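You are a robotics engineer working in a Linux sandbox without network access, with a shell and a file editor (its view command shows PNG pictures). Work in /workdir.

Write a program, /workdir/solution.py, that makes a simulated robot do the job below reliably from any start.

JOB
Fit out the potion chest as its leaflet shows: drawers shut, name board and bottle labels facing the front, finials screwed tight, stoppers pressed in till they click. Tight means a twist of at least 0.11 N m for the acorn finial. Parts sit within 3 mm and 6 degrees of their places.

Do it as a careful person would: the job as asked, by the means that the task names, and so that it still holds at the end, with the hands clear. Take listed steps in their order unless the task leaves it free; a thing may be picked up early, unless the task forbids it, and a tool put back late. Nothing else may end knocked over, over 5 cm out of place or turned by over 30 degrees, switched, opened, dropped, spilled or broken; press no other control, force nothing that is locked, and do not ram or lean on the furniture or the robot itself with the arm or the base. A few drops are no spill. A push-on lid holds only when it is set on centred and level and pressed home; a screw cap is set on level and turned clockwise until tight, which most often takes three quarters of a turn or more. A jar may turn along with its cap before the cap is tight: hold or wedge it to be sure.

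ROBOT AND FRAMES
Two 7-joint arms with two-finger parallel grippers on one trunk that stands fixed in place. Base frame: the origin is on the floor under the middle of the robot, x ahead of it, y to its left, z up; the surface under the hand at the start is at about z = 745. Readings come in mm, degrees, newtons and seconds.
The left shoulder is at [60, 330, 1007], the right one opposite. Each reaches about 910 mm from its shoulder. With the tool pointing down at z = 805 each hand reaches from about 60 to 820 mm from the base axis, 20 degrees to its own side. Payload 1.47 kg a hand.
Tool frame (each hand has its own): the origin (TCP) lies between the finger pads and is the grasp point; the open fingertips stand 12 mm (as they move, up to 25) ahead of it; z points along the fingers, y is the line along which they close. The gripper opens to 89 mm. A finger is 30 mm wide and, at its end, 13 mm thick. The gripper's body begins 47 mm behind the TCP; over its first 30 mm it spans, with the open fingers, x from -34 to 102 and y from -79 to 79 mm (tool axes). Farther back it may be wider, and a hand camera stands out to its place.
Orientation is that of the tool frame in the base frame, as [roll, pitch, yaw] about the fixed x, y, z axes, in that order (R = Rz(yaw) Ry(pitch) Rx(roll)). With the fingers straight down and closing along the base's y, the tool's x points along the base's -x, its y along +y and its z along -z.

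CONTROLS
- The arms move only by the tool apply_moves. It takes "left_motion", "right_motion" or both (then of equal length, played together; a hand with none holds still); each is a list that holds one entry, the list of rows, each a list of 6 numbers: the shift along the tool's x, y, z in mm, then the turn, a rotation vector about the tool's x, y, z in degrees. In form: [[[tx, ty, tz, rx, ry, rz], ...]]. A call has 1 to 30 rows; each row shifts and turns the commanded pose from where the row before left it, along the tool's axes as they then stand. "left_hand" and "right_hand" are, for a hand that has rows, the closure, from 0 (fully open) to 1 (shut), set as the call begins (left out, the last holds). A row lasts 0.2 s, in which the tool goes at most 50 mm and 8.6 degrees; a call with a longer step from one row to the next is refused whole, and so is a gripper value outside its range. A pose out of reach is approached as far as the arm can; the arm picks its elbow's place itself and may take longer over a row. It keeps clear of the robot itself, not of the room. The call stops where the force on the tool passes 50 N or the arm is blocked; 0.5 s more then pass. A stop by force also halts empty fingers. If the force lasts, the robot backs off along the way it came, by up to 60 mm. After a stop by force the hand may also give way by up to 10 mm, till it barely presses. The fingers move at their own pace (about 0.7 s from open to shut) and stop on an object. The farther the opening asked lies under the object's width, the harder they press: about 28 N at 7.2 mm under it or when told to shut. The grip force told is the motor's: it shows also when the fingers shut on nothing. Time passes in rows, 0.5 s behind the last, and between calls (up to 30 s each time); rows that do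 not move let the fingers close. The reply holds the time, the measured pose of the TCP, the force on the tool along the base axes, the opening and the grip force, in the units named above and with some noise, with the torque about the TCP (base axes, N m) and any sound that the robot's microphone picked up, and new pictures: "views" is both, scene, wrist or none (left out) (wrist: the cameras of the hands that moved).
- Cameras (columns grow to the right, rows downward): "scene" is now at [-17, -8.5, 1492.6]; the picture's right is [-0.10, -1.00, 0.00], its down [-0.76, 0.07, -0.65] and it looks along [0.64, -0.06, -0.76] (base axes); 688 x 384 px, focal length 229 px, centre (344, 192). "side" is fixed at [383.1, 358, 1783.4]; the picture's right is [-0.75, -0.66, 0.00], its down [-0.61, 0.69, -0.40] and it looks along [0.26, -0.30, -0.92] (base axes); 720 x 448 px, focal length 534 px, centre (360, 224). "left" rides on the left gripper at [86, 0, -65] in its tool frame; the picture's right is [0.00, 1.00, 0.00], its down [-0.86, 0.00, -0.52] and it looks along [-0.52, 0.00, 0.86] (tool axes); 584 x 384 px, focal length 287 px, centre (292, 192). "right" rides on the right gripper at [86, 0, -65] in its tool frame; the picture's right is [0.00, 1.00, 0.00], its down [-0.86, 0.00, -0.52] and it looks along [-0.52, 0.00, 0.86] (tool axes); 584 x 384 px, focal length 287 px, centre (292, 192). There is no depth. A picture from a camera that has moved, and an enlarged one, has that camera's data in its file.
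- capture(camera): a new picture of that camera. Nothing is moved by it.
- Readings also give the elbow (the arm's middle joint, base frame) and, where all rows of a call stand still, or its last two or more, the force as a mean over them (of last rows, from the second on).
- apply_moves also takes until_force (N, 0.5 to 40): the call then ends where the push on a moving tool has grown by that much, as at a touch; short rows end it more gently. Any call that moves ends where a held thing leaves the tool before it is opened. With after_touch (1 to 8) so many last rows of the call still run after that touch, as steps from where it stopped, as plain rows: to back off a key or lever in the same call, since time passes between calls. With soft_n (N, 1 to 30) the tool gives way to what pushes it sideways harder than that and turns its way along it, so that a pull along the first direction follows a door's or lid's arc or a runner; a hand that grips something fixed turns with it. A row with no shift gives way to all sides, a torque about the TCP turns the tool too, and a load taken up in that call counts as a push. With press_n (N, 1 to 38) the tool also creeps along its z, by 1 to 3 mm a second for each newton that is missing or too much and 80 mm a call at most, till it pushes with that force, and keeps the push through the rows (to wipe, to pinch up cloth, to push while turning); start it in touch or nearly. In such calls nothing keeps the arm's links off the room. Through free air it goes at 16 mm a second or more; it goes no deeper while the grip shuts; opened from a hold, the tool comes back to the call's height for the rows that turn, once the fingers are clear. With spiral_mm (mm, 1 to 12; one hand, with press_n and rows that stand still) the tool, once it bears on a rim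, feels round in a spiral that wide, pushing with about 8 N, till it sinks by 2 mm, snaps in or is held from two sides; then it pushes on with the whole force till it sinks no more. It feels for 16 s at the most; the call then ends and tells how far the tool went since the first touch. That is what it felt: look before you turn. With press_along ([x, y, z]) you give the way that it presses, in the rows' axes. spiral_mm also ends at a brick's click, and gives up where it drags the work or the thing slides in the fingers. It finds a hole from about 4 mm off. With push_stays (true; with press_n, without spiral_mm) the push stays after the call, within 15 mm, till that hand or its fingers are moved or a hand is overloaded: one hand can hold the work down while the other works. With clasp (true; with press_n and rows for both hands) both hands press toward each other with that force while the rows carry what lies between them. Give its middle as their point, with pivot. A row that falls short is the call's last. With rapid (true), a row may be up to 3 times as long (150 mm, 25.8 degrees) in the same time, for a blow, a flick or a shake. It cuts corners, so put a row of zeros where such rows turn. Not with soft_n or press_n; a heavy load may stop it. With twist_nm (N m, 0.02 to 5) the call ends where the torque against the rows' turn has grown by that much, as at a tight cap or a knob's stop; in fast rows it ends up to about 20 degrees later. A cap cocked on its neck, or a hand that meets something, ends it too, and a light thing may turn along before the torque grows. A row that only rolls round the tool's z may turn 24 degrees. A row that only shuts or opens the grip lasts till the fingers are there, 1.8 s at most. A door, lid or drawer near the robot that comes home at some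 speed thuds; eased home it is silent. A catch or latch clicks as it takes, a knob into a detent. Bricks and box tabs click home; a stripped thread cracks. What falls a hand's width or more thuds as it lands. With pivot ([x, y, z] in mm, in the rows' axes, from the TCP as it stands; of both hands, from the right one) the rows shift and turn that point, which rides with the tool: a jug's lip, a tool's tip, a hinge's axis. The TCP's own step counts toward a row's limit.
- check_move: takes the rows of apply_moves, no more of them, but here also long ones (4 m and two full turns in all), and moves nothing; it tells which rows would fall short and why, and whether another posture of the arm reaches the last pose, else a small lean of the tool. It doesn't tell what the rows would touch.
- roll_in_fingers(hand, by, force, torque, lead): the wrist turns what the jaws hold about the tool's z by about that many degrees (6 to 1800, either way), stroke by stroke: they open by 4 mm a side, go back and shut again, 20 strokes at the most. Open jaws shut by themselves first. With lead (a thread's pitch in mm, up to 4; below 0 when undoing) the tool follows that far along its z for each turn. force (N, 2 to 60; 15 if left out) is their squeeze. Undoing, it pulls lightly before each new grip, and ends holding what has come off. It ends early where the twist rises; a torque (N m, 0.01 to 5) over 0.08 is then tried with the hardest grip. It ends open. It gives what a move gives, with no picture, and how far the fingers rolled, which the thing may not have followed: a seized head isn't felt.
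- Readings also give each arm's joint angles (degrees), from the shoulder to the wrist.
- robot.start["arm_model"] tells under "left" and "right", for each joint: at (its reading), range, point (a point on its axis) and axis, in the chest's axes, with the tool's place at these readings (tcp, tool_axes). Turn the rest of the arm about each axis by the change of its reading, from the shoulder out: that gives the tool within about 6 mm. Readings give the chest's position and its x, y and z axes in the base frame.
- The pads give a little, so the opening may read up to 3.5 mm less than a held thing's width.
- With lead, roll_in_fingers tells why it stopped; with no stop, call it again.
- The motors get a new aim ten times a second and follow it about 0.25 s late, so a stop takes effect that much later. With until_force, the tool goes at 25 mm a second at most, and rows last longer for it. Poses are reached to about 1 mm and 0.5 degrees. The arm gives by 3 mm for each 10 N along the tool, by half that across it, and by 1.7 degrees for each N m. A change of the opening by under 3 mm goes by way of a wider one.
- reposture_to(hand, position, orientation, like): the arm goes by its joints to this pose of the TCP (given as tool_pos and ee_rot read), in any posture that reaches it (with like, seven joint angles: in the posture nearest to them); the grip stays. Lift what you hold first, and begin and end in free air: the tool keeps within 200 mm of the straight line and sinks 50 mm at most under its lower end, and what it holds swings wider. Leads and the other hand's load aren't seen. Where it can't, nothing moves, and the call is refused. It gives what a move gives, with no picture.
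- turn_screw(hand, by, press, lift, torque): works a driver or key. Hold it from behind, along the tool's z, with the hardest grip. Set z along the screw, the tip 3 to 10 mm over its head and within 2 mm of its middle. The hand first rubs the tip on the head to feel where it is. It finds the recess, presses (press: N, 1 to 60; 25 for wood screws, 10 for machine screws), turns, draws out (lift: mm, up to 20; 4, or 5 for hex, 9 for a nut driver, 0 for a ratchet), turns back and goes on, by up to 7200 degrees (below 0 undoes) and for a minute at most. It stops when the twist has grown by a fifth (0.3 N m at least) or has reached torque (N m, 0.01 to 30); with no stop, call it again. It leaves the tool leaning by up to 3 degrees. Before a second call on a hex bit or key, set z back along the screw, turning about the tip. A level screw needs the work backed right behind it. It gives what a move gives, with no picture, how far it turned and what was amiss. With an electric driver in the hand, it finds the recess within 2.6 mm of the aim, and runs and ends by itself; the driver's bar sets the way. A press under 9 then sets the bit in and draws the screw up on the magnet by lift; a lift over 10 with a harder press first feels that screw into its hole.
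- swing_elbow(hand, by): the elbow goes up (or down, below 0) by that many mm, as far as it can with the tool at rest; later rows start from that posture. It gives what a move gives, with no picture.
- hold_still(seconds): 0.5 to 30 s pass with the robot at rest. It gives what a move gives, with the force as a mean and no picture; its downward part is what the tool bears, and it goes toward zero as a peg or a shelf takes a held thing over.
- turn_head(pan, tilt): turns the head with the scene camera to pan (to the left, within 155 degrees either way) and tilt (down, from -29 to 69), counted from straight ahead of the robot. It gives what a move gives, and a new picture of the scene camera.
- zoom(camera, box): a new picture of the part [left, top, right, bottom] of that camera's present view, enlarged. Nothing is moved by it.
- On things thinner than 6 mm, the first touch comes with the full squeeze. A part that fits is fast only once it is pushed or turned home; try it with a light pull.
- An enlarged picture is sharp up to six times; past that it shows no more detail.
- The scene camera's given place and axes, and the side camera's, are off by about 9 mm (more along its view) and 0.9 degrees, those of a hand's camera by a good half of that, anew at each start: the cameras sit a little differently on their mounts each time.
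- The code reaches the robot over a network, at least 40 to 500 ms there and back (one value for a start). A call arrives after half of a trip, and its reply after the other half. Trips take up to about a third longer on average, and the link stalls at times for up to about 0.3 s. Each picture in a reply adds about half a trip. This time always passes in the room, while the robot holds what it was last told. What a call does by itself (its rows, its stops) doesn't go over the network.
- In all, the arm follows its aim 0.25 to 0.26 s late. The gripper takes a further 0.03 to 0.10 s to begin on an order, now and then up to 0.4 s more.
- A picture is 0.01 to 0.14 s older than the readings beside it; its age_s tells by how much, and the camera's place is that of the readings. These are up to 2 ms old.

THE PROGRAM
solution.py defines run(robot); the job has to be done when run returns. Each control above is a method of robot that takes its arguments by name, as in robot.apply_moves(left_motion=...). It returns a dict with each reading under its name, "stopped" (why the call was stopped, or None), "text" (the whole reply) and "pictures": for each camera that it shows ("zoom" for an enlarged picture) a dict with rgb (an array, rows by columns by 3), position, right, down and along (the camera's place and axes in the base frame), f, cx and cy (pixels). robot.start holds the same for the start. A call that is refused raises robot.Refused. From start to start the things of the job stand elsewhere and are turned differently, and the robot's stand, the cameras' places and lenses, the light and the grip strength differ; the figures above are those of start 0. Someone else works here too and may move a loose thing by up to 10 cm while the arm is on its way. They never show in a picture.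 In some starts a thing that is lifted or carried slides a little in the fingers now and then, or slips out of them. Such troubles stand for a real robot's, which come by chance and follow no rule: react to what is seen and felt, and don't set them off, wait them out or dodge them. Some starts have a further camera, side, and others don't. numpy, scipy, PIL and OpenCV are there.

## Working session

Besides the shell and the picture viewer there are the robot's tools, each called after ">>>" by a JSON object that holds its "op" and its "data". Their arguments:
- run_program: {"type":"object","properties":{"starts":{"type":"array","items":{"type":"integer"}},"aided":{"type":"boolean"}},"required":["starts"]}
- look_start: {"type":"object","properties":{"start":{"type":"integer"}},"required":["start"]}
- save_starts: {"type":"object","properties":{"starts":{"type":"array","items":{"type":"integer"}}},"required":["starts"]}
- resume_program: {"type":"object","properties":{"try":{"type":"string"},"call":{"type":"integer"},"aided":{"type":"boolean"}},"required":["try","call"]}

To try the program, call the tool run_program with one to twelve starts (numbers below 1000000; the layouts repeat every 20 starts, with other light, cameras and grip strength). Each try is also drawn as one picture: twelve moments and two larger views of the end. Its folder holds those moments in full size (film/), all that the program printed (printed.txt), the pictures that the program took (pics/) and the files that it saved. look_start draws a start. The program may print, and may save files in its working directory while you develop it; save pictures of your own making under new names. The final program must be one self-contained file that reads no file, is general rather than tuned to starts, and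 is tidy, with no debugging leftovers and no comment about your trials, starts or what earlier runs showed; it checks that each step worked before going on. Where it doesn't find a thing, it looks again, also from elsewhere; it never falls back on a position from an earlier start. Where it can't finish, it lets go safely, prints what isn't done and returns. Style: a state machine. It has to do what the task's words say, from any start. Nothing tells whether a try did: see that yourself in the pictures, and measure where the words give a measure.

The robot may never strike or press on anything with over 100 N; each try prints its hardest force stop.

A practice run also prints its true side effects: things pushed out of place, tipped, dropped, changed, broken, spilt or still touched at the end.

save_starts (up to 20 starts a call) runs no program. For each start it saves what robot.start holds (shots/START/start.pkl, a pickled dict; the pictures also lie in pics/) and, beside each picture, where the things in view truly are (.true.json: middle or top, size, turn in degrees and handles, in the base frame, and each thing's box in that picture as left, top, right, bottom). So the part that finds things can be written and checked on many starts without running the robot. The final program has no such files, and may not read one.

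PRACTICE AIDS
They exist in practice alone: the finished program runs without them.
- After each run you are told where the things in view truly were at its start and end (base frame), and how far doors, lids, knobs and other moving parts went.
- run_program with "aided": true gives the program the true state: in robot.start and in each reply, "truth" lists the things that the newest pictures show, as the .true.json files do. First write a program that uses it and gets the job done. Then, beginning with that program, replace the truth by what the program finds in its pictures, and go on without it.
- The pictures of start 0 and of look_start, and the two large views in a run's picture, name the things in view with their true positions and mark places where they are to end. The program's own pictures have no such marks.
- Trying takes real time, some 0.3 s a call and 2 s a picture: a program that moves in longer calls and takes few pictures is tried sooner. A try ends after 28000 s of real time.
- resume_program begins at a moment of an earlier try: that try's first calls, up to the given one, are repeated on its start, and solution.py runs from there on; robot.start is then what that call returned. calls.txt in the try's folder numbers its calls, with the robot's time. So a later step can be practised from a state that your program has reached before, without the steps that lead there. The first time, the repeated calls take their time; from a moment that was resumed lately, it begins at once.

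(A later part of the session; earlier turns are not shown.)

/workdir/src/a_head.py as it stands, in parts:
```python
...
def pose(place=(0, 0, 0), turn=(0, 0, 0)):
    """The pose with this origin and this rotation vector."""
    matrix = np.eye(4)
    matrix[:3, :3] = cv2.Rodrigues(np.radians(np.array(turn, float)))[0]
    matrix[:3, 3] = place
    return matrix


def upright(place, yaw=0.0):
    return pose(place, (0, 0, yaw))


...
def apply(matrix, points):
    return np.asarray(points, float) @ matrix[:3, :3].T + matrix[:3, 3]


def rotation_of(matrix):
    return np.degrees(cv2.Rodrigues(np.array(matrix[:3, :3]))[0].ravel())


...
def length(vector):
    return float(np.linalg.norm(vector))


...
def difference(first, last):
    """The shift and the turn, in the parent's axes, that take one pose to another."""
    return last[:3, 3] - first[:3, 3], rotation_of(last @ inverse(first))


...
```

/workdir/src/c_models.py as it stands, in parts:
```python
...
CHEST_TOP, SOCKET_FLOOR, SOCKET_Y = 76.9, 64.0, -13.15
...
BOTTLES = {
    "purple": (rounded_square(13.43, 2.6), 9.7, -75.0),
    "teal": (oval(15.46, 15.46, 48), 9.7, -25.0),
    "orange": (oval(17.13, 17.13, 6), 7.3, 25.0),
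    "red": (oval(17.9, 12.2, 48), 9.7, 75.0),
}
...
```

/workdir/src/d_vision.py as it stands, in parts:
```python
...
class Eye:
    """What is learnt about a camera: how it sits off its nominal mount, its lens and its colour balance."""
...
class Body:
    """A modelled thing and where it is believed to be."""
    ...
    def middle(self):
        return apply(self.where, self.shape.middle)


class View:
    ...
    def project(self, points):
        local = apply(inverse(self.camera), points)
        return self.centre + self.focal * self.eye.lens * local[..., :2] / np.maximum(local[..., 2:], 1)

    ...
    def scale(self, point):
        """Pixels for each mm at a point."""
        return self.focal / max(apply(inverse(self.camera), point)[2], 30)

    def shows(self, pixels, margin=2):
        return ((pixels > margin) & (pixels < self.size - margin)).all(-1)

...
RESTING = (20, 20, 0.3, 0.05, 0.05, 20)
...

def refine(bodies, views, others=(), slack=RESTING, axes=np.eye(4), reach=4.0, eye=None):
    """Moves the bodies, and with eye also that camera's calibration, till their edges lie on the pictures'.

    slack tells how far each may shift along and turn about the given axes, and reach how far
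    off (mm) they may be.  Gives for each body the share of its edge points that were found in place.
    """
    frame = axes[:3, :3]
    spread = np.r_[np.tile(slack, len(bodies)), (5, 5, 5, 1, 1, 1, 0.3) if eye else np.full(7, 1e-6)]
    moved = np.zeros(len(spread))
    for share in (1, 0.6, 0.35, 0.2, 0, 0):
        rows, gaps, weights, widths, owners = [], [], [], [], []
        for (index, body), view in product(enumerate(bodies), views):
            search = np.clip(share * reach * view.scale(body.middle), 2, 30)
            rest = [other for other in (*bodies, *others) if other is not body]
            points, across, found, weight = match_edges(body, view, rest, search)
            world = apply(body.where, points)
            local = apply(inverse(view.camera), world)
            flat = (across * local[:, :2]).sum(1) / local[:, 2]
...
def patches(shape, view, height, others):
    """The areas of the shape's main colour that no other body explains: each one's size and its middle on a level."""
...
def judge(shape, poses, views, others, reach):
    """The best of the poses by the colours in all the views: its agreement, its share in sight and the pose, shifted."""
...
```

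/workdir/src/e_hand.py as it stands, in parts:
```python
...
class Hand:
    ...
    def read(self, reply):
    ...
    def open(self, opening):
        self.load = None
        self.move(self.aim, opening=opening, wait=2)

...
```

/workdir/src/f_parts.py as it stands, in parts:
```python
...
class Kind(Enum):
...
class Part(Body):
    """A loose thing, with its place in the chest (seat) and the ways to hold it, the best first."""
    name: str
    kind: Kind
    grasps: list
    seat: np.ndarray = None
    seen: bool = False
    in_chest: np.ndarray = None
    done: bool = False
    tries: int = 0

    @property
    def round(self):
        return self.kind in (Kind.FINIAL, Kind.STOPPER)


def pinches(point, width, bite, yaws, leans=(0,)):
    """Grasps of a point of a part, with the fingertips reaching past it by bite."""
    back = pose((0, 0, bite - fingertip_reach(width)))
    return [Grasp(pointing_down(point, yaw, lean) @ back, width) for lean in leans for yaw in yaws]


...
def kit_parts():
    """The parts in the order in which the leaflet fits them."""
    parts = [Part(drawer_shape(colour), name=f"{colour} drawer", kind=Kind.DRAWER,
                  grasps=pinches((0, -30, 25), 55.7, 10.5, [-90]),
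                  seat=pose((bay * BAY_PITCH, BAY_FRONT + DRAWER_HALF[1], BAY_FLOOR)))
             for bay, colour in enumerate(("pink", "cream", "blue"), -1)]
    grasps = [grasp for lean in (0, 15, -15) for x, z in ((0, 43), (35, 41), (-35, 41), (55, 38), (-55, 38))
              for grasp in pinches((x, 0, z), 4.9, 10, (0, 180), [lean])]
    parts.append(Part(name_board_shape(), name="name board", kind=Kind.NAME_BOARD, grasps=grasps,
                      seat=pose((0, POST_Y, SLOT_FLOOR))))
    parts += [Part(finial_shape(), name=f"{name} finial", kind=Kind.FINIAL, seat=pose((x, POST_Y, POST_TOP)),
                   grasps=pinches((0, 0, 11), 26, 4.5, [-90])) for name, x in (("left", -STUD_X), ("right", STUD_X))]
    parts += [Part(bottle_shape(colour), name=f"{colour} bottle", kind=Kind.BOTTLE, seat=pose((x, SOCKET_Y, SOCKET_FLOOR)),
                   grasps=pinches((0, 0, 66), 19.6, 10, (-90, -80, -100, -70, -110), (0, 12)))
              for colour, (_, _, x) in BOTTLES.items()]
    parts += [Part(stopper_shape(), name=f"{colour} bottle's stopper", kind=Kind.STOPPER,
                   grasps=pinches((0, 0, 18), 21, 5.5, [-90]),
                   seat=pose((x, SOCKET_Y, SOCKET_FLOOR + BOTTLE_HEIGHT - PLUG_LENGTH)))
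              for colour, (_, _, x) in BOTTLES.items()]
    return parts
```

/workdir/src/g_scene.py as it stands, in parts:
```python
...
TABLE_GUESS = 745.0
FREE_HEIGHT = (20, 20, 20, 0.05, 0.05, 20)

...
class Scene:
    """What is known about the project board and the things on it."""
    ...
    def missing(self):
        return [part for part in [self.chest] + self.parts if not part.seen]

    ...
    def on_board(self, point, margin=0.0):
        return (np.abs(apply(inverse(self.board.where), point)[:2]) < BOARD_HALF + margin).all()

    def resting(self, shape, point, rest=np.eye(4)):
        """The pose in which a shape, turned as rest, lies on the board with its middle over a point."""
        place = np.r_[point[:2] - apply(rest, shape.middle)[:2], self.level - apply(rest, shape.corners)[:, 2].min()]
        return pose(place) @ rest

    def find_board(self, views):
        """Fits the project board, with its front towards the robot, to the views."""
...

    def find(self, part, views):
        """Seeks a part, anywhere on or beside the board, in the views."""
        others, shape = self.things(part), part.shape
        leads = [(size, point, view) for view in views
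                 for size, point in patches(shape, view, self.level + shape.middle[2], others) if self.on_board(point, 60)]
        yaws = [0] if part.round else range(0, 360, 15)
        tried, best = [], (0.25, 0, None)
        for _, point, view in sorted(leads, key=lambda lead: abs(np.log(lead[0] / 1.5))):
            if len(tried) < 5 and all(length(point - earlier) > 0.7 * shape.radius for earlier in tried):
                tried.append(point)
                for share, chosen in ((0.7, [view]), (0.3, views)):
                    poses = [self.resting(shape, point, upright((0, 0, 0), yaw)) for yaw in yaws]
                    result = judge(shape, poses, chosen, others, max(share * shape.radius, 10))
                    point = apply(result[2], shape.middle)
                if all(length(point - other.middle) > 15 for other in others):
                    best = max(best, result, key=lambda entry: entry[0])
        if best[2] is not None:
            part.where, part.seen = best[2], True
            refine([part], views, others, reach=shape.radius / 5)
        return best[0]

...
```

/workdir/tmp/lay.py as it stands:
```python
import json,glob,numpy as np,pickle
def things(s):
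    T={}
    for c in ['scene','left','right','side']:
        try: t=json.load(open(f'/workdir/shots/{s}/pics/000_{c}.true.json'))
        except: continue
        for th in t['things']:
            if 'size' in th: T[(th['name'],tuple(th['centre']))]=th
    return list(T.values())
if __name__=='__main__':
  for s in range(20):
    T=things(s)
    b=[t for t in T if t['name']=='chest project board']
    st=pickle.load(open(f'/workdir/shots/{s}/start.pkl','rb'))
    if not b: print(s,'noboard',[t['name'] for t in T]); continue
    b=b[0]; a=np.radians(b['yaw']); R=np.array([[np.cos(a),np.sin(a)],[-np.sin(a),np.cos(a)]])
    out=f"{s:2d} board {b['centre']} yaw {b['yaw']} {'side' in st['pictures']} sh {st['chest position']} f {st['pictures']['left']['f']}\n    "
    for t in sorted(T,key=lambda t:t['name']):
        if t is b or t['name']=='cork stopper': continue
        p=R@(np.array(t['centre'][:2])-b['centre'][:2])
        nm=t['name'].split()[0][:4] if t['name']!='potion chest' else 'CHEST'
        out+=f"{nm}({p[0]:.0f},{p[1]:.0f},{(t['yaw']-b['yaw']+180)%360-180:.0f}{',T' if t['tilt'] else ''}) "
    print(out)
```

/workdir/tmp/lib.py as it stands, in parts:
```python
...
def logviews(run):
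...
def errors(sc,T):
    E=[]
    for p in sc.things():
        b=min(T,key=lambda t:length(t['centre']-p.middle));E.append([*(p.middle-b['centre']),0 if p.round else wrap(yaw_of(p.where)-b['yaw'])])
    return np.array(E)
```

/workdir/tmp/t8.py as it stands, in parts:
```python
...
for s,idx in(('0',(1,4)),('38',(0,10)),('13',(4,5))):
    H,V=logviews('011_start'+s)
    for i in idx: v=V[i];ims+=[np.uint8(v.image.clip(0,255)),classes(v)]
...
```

View /workdir/tmp/m.png

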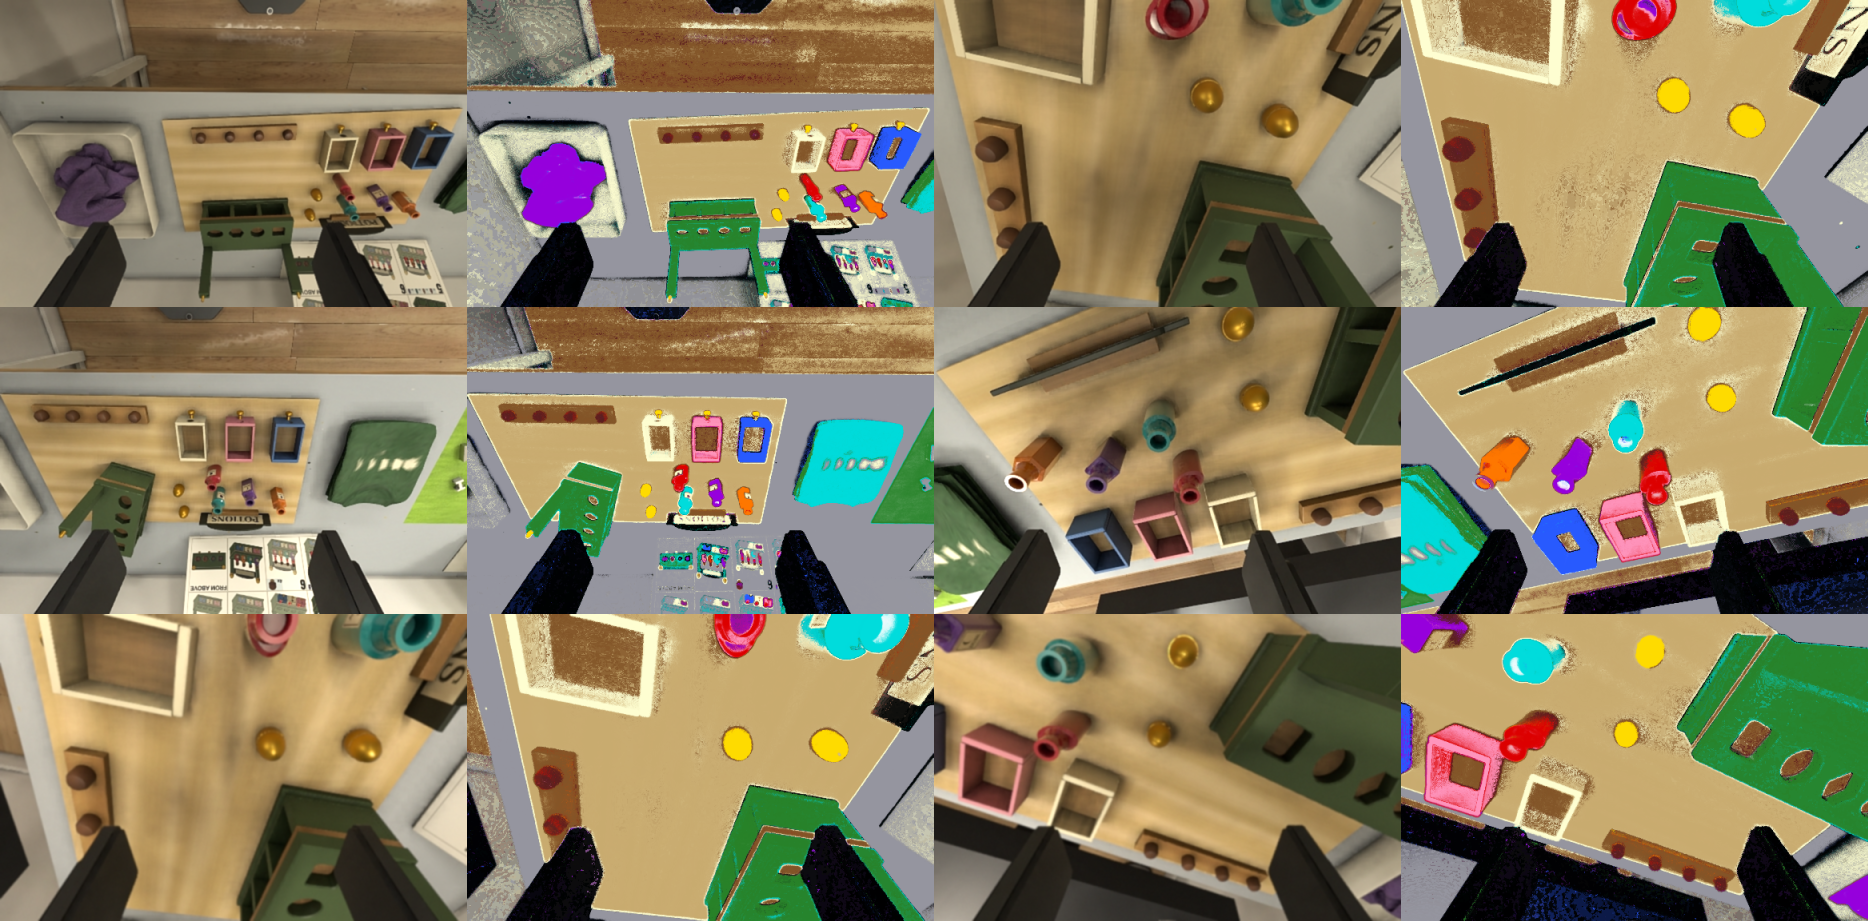

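```bash
cd /workdir; python - <<'E'
s=open('src/f_parts.py').read()
s=s.replace('''    """A loose thing, with its place in the chest (seat) and the ways to hold it, the best first."""
    name: str
    kind: Kind
    grasps: list
''','''    """A loose thing, with its place in the chest (seat) and the ways to hold it, the best first.

    Its outline, without label or knob, repeats with each turn by period about its z.
    """
    name: str
    kind: Kind
    grasps: list
    period: int = 360
''')
s=s.replace('kind=Kind.DRAWER,\n','kind=Kind.DRAWER, period=180,\n').replace('kind=Kind.NAME_BOARD, grasps=grasps,','kind=Kind.NAME_BOARD, period=180, grasps=grasps,')
s=s.replace('''kind=Kind.BOTTLE, seat=pose((x, SOCKET_Y, SOCKET_FLOOR)),
                   grasps=pinches((0, 0, 66), 19.6, 10, (-90, -80, -100, -70, -110), (0, 12)))
              for colour, (_, _, x) in BOTTLES.items()]''','''kind=Kind.BOTTLE, period=period,
                   grasps=pinches((0, 0, 66), 19.6, 10, (-90, -80, -100, -70, -110), (0, 12)),
                   seat=pose((x, SOCKET_Y, SOCKET_FLOOR)))
              for (colour, (_, _, x)), period in zip(BOTTLES.items(), (90, 15, 60, 180))]''')
open('src/f_parts.py','w').write(s)
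s=open('src/g_scene.py').read()
a=s.index('    def find(self')
s=s[:a]+'''    def fit(self, part, where, views, reach, slack=RESTING):
        """From a rough pose of a part: how well the pose that is fitted to the views agrees with them, and that pose."""
        body, others = Body(part.shape, where), self.things(part)
        views = [view for view in views if view.shows(view.project(body.middle), -10)]
        if not views:
            return 0.0, where
        refine([body], views, others, slack, reach=reach, passes=3)
        turns = [0] if part.round else range(0, 360, part.period)
        agreement, _, body.where = judge(part.shape, [body.where @ upright((0, 0, 0), turn) for turn in turns],
                                         views, others, 0)
        return agreement + refine([body], views, others, slack, reach=3, passes=3)[0], body.where

    def find(self, part, views):
        """Seeks a part, anywhere on or beside the board, in the views."""
        others, shape = self.things(part), part.shape
        leads = [(abs(np.log(size / 1.2)) - np.log(view.scale(point)), point, view) for view in views
                 for size, point in patches(shape, view, self.level + shape.middle[2], others) if self.on_board(point, 60)]
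        yaws = [0] if part.round else range(0, part.period, 12)
        best, tried = (0.0, None), []
        for _, point, view in sorted(leads, key=lambda lead: lead[0]):
            if best[0] > SURE or len(tried) == 8:
                break
            if sum(length(point - earlier) < 0.7 * shape.radius for earlier in tried) > 1:
                continue
            tried.append(point)
            for reach in (0.8, 0.2):
                poses = [self.resting(shape, point, upright((0, 0, 0), yaw)) for yaw in yaws]
                agreement, _, where = judge(shape, poses, [view], others, reach * shape.radius)
                point = apply(where, shape.middle)
            if agreement > 0.15 and all(length(point - other.middle) > 15 for other in others):
                best = max(best, self.fit(part, where, views, 2 + shape.radius / 8), key=lambda entry: entry[0])
        part.seen = best[0] > LIKELY
        if part.seen:
            part.where = best[1]
        return best[0]

    def calibrate(self, hand, views):
        """Finds how a camera sits on its hand from views of the things from all sides; gives the board's height."""
        for reach in (18, 6, 2):
            things = [part for part in self.things() if part.kind is not Kind.STOPPER]
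            refine(things, views, slack=FREE_HEIGHT, reach=reach, eye=hand.eye, passes=5 if reach > 10 else 3)
            level = np.median([part.where[2, 3] for part in things])
            if reach == 6:
                self.board.where[2, 3] = level
                for part in [self.chest] + self.parts:
                    t=time.time()
                    q = -1
                    if part.seen:
                        part.where[2, 3] = level
                        q, part.where = self.fit(part, part.where, views, 4)
                    q2 = self.find(part, views) if q < SURE else 0
                    print(f"{part.name[:8]} {q:.2f} {q2:.2f} {time.time()-t:.1f}",end=' | ')
        return level
'''
s=s.replace('FREE_HEIGHT =','LIKELY, SURE = 0.8, 1.1\nFREE_HEIGHT =')
open('src/g_scene.py','w').write(s)
s=open('src/d_vision.py').read()
s=s.replace("reach=4.0, eye=None):","reach=4.0, passes=4, eye=None):").replace("for share in (1, 0.6, 0.35, 0.2, 0, 0):","for share in np.linspace(1, 0, passes) ** 1.5:")
open('src/d_vision.py','w').write(s)
E
cd tmp; cat > t7b.py <<'E'
from lib import *
from lay import things
for s in sys.argv[1:]:
    H,V=logviews('011_start'+s);sc=Scene();T=things(int(s));t=time.time();sc.find_board(V[:2]);print('board',time.time()-t)
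    for v in V[1::-1]:
        print([(p.name[:8],round(float(sc.find(p,[v])),2)) for p in sc.missing()],time.time()-t)
    for side in('right','left'):
        t=time.time();vs=[v for v in V if v.side==side];eye=H[side].eye
        lev=sc.calibrate(H[side],vs);E=errors(sc,T)
        print('\n',s,side,eye.mount[:3,3],rotation_of(eye.mount),round(eye.lens,4),round(lev,2),round(time.time()-t,1),[p.name for p in sc.missing()]);print('    med',np.median(E[:11],0),'yaw',E[:11,3].round(),'xy',np.hypot(*(E-np.median(E,0))[:,:2].T).round(1))
        if s in('13','0'):
          for v in vs:
            v.eye=Eye(eye.mount.copy(),eye.lens,eye.gain);B=[Body(p.shape,p.where) for p in sc.things()[:11]];c0=v.camera
            refine(B,[v],slack=(1e-3,)*6,reach=2,eye=v.eye,passes=2);P=apply(c0,(0,0,200));print('      ',apply(v.camera,(0,0,200*v.eye.lens/eye.lens))-P,difference(c0,v.camera)[1]);v.eye=eye
E
export OMP_NUM_THREADS=1 OPENBLAS_NUM_THREADS=1; python t7b.py 0 7 > a.txt 2>&1 & python t7b.py 13 38 > b.txt 2>&1; wait; cat a.txt b.txt
```

```text
board 6.971508502960205
[('chest', 1.43), ('pink dra', 1.55), ('cream dr', 1.3), ('blue dra', 1.68), ('name boa', 0.0), ('left fin', 1.8), ('right fi', 1.79), ('purple b', 1.2), ('teal bot', 0.0), ('orange b', 1.46), ('red bott', 1.29), ('purple b', 1.39), ('teal bot', 1.36), ('orange b', 1.36), ('red bott', 1.45)] 11.858170747756958
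[('name boa', 0.71), ('teal bot', 1.06)] 13.091901063919067
chest 1.59 0.00 0.5 | pink dra 1.61 0.00 0.3 | cream dr 1.23 0.00 0.5 | blue dra 1.56 0.00 0.2 | name boa -1.00 0.23 2.2 | left fin 1.64 0.00 0.2 | right fi 1.69 0.00 0.2 | purple b 1.24 0.00 0.5 | teal bot 1.30 0.00 2.0 | orange b 1.48 0.00 0.2 | red bott 0.23 1.16 2.2 | purple b -0.21 1.35 0.3 | teal bot -0.20 1.30 0.7 | orange b -0.24 1.35 0.7 | red bott -0.21 1.32 0.7 | 
 0 right [ 4.48 -7.15  6.18] [ 0.1   0.84 -0.36] 0.9978 753.69 17.3 ['name board']
    med [ 0.1   0.11 -0.31  0.  ] yaw [  -0.   -0.   -0. -180.    0.    0.    0.    2.    0.   -0.    0.] xy [ 0.8  0.8  0.1 13.9  0.4  0.5  0.9  0.3  3.4  0.7  0.3  0.5  0.   1.9]
       [ 0.02 -0.49  0.85] [0.01 0.05 0.04]
       [-0.02  0.01 -0.16] [-0.04 -0.01 -0.07]
       [-0.15  0.16 -0.08] [-0.02 -0.02  0.02]
       [ 0.03  0.11 -0.14] [0.16 0.03 0.  ]
       [ 0.04 -0.29 -0.02] [ 0.11 -0.05 -0.04]
       [0.1  0.06 0.2 ] [-0.01 -0.04  0.  ]
chest 1.54 0.00 0.5 | pink dra 1.55 0.00 0.7 | cream dr 1.20 0.00 0.6 | blue dra 1.54 0.00 0.5 | name boa -1.00 0.00 2.2 | left fin 1.54 0.00 0.3 | right fi 1.63 0.00 0.2 | purple b 1.24 0.00 0.6 | teal bot 1.27 0.00 2.3 | orange b 1.36 0.00 0.7 | red bott 1.22 0.00 0.5 | purple b 1.11 0.00 0.2 | teal bot 1.15 0.00 0.1 | orange b 1.15 0.00 0.2 | red bott 0.98 0.08 0.8 | 
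 0 left [ -2.53   3.5  -12.43] [ 0.41 -0.4  -0.11] 0.9958 754.42 17.4 ['name board', "red bottle's stopper"]
    med [-0.63  0.85  0.51 -0.12] yaw [-0. -0. -0. -0.  0.  0. -0.  1. -1. -2.  0.] xy [0.8 1.3 0.5 1.3 0.2 0.8 1.4 0.7 1.1 0.7 1.1 1.3 0.8]
       [0.41 0.   1.59] [0.01 0.24 0.01]
       [ 0.05  0.14 -0.26] [-0.06  0.01 -0.03]
       [0.   0.14 0.13] [-0.04  0.03 -0.  ]
       [ 0.07  0.01 -0.08] [ 0.03 -0.05 -0.05]
       [ 0.08 -0.06  0.15] [0.08 0.   0.01]
       [0.35 0.09 0.59] [-0.03 -0.04  0.05]
       [-0.1  -0.06 -0.01] [ 0.01 -0.02 -0.  ]
board 3.144798994064331
[('chest', 1.54), ('pink dra', 1.55), ('cream dr', 1.29), ('blue dra', 1.53), ('name boa', 0.0), ('left fin', 1.78), ('right fi', 1.81), ('purple b', 1.08), ('teal bot', 1.22), ('orange b', 1.37), ('red bott', 1.16), ('purple b', 1.3), ('teal bot', 1.4), ('orange b', 1.38), ('red bott', 1.4)] 9.159468650817871
[('name boa', 0.0)] 9.511415719985962
chest 1.40 0.00 0.9 | pink dra 1.64 0.00 0.6 | cream dr 1.32 0.00 0.8 | blue dra 1.52 0.00 0.4 | name boa -1.00 0.00 3.5 | left fin 1.65 0.00 0.4 | right fi 1.66 0.00 0.4 | purple b 1.26 0.00 0.7 | teal bot 1.30 0.00 2.5 | orange b 1.48 0.00 0.8 | red bott 1.17 0.00 0.7 | purple b 1.29 0.00 0.3 | teal bot 1.33 0.00 0.3 | orange b 1.31 0.00 0.2 | red bott 1.27 0.00 0.2 | 
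 7 right [-0.48  1.32 -2.47] [ 0.34 -0.14 -0.27] 0.9984 754.71 21.6 ['name board']
    med [0.5  0.33 0.67 0.  ] yaw [ 0.  0. -0. -0.  0.  0.  2.  1. -1. -0.  0.] xy [0.7 0.8 0.4 1.  0.5 0.5 0.4 0.2 0.3 0.2 1.  0.7 1.  1.3]
chest 1.49 0.00 0.5 | pink dra 1.57 0.00 0.6 | cream dr 1.45 0.00 0.6 | blue dra 1.58 0.00 0.5 | name boa -1.00 0.00 1.9 | left fin 1.66 0.00 0.3 | right fi 1.75 0.00 0.3 | purple b 1.40 0.00 0.6 | teal bot 1.40 0.00 2.4 | orange b 1.43 0.00 0.9 | red bott 1.34 0.00 1.1 | purple b 1.15 0.00 0.1 | teal bot 1.21 0.00 0.2 | orange b 1.33 0.00 0.1 | red bott 1.13 0.00 0.1 | 
 7 left [-1.64  1.77  7.2 ] [0.05 0.38 0.23] 0.998 754.11 20.3 ['name board']
    med [ 1.76 -0.18  0.11 -0.01] yaw [ 0. -0. -1. -0.  0.  0. -1.  1. -0. -1.  0.] xy [0.2 0.7 0.6 0.8 0.6 0.5 0.3 0.3 0.3 0.2 0.8 0.5 6.4 7.1]
board 5.155811309814453
[('chest', 1.24), ('pink dra', 1.33), ('cream dr', 0.93), ('blue dra', 1.49), ('name boa', 0.0), ('left fin', 1.72), ('right fi', 1.64), ('purple b', 1.03), ('teal bot', 0.94), ('orange b', 1.32), ('red bott', 0.94), ('purple b', 1.22), ('teal bot', 1.19), ('orange b', 1.3), ('red bott', 1.37)] 13.844873905181885
[('name boa', 0.0)] 14.524234294891357
chest 1.33 0.00 0.7 | pink dra 1.39 0.00 0.4 | cream dr 0.95 0.95 5.2 | blue dra 1.39 0.00 0.3 | name boa -1.00 0.65 2.8 | left fin 1.45 0.00 0.3 | right fi 1.53 0.00 0.3 | purple b 1.06 1.07 4.4 | teal bot 1.05 1.04 7.7 | orange b 1.25 0.00 0.5 | red bott 0.99 0.98 3.8 | purple b 1.08 1.10 1.8 | teal bot 1.13 0.00 0.2 | orange b 1.21 0.00 0.2 | red bott 1.17 0.00 0.2 | 
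 13 right [-2.27  0.45  8.95] [ 0.03  0.52 -0.01] 0.9979 756.96 35.9 ['name board']
    med [-0.45  0.72  2.98  0.  ] yaw [-0. -0. -0. -0.  0.  0.  0.  0.  0.  1.  0.] xy [1.1 0.9 0.8 1.1 0.7 0.9 1.8 0.2 1.3 0.2 0.6 1.  1.3 1.7]
       [ 1.05 -0.2   0.39] [-0.06  0.22  0.09]
       [ 0.64 -0.11 -0.08] [0.02 0.22 0.05]
       [ 0.17 -0.02  0.83] [-0.02 -0.02  0.  ]
       [-0.05  0.29 -0.23] [ 0.16  0.1  -0.  ]
       [-0.04 -0.14  0.08] [ 0.07 -0.06 -0.05]
       [0.08 0.23 0.58] [-0.09 -0.08 -0.03]
       [-0.13 -0.09 -0.14] [-0.15  0.24  0.06]
chest 1.40 0.00 0.4 | pink dra 1.47 0.00 0.6 | cream dr 1.20 0.00 0.6 | blue dra 1.58 0.00 0.4 | name boa -1.00 0.00 2.6 | left fin 1.47 0.00 0.3 | right fi 1.59 0.00 0.4 | purple b 1.35 0.00 0.7 | teal bot 1.19 0.00 2.7 | orange b 1.23 0.00 0.8 | red bott 1.15 0.00 0.6 | purple b 1.06 1.08 2.3 | teal bot 1.08 0.24 1.7 | orange b 1.20 0.00 0.1 | red bott 1.30 0.00 0.1 | 
 13 left [-4.14 -3.5  10.55] [0.4  0.46 0.04] 1.0017 754.65 21.8 ['name board', "teal bottle's stopper"]
    med [ 1.04  0.88  0.82 -0.06] yaw [-0. -0. -0. -0.  0.  0.  0. -1.  1. -1.  0.] xy [1.2 1.  0.8 1.1 1.4 1.1 0.8 0.2 1.1 0.3 1.4 4.7 8.1]
       [-0.57 -0.07  1.51] [ 0.14 -0.11  0.01]
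       [-0.03  0.24 -0.29] [0.12 0.07 0.04]
       [-0.27 -0.02  0.72] [-0.13  0.04  0.01]
       [ 0.   -0.06  0.08] [-0.07  0.08  0.01]
       [ 0.5  -0.14 -0.35] [ 0.09  0.07 -0.04]
       [-0.31 -0.1  -0.05] [-0.14 -0.1   0.05]
       [-0.02 -0.09 -0.  ] [ 0.02  0.12 -0.04]
board 4.598215818405151
[('chest', 1.24), ('pink dra', 1.59), ('cream dr', 1.24), ('blue dra', 1.71), ('name boa', 0.0), ('left fin', 1.85), ('right fi', 1.75), ('purple b', 1.22), ('teal bot', 1.44), ('orange b', 1.49), ('red bott', 1.38), ('purple b', 1.26), ('teal bot', 1.39), ('orange b', 1.31), ('red bott', 1.38)] 11.52329707145691
[('name boa', 0.0)] 12.208630323410034
chest 1.39 0.00 0.8 | pink dra 1.62 0.00 0.3 | cream dr 1.29 0.00 0.5 | blue dra 1.68 0.00 0.2 | name boa -1.00 0.00 1.2 | left fin 1.67 0.00 0.3 | right fi 1.72 0.00 0.3 | purple b 1.29 0.00 0.6 | teal bot 1.31 0.00 3.6 | orange b 1.50 0.00 0.9 | red bott 1.24 0.00 1.1 | purple b 1.24 0.00 0.3 | teal bot 1.26 0.00 0.2 | orange b 1.21 0.00 0.2 | red bott 0.83 1.27 1.3 | 
 38 right [-2.   -1.88  8.56] [ 0.07 -0.1  -0.09] 0.9947 755.83 21.6 ['name board']
    med [-0.18  0.53  2.    0.  ] yaw [-1.  0.  0.  0.  0.  0.  2.  2. -1. -1.  0.] xy [0.3 1.3 1.1 1.5 0.3 0.2 1.  0.2 0.1 1.1 1.5 1.6 1.9 0.9]
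chest 1.49 0.00 0.9 | pink dra 1.53 0.00 1.4 | cream dr 1.46 0.00 1.4 | blue dra 1.65 0.00 1.3 | name boa -1.00 0.00 3.2 | left fin 1.71 0.00 1.1 | right fi 1.72 0.00 0.5 | purple b 1.49 0.00 1.4 | teal bot 1.40 0.00 4.4 | orange b 1.50 0.00 1.0 | red bott 1.38 0.00 0.7 | purple b 1.16 0.00 0.3 | teal bot 1.17 0.00 0.1 | orange b 1.13 0.00 0.1 | red bott 1.27 0.00 0.3 | 
 38 left [ 7.46 -7.62  2.05] [-0.16  0.03 -0.37] 1.0002 754.61 33.0 ['name board']
    med [0.25 1.37 0.53 0.21] yaw [-0.  1.  1.  1.  0.  0.  1. -1.  0.  0.  0.] xy [0.8 0.2 0.8 0.5 0.2 0.4 0.3 0.2 0.3 0.6 1.8 1.9 2.5 1.5]
```

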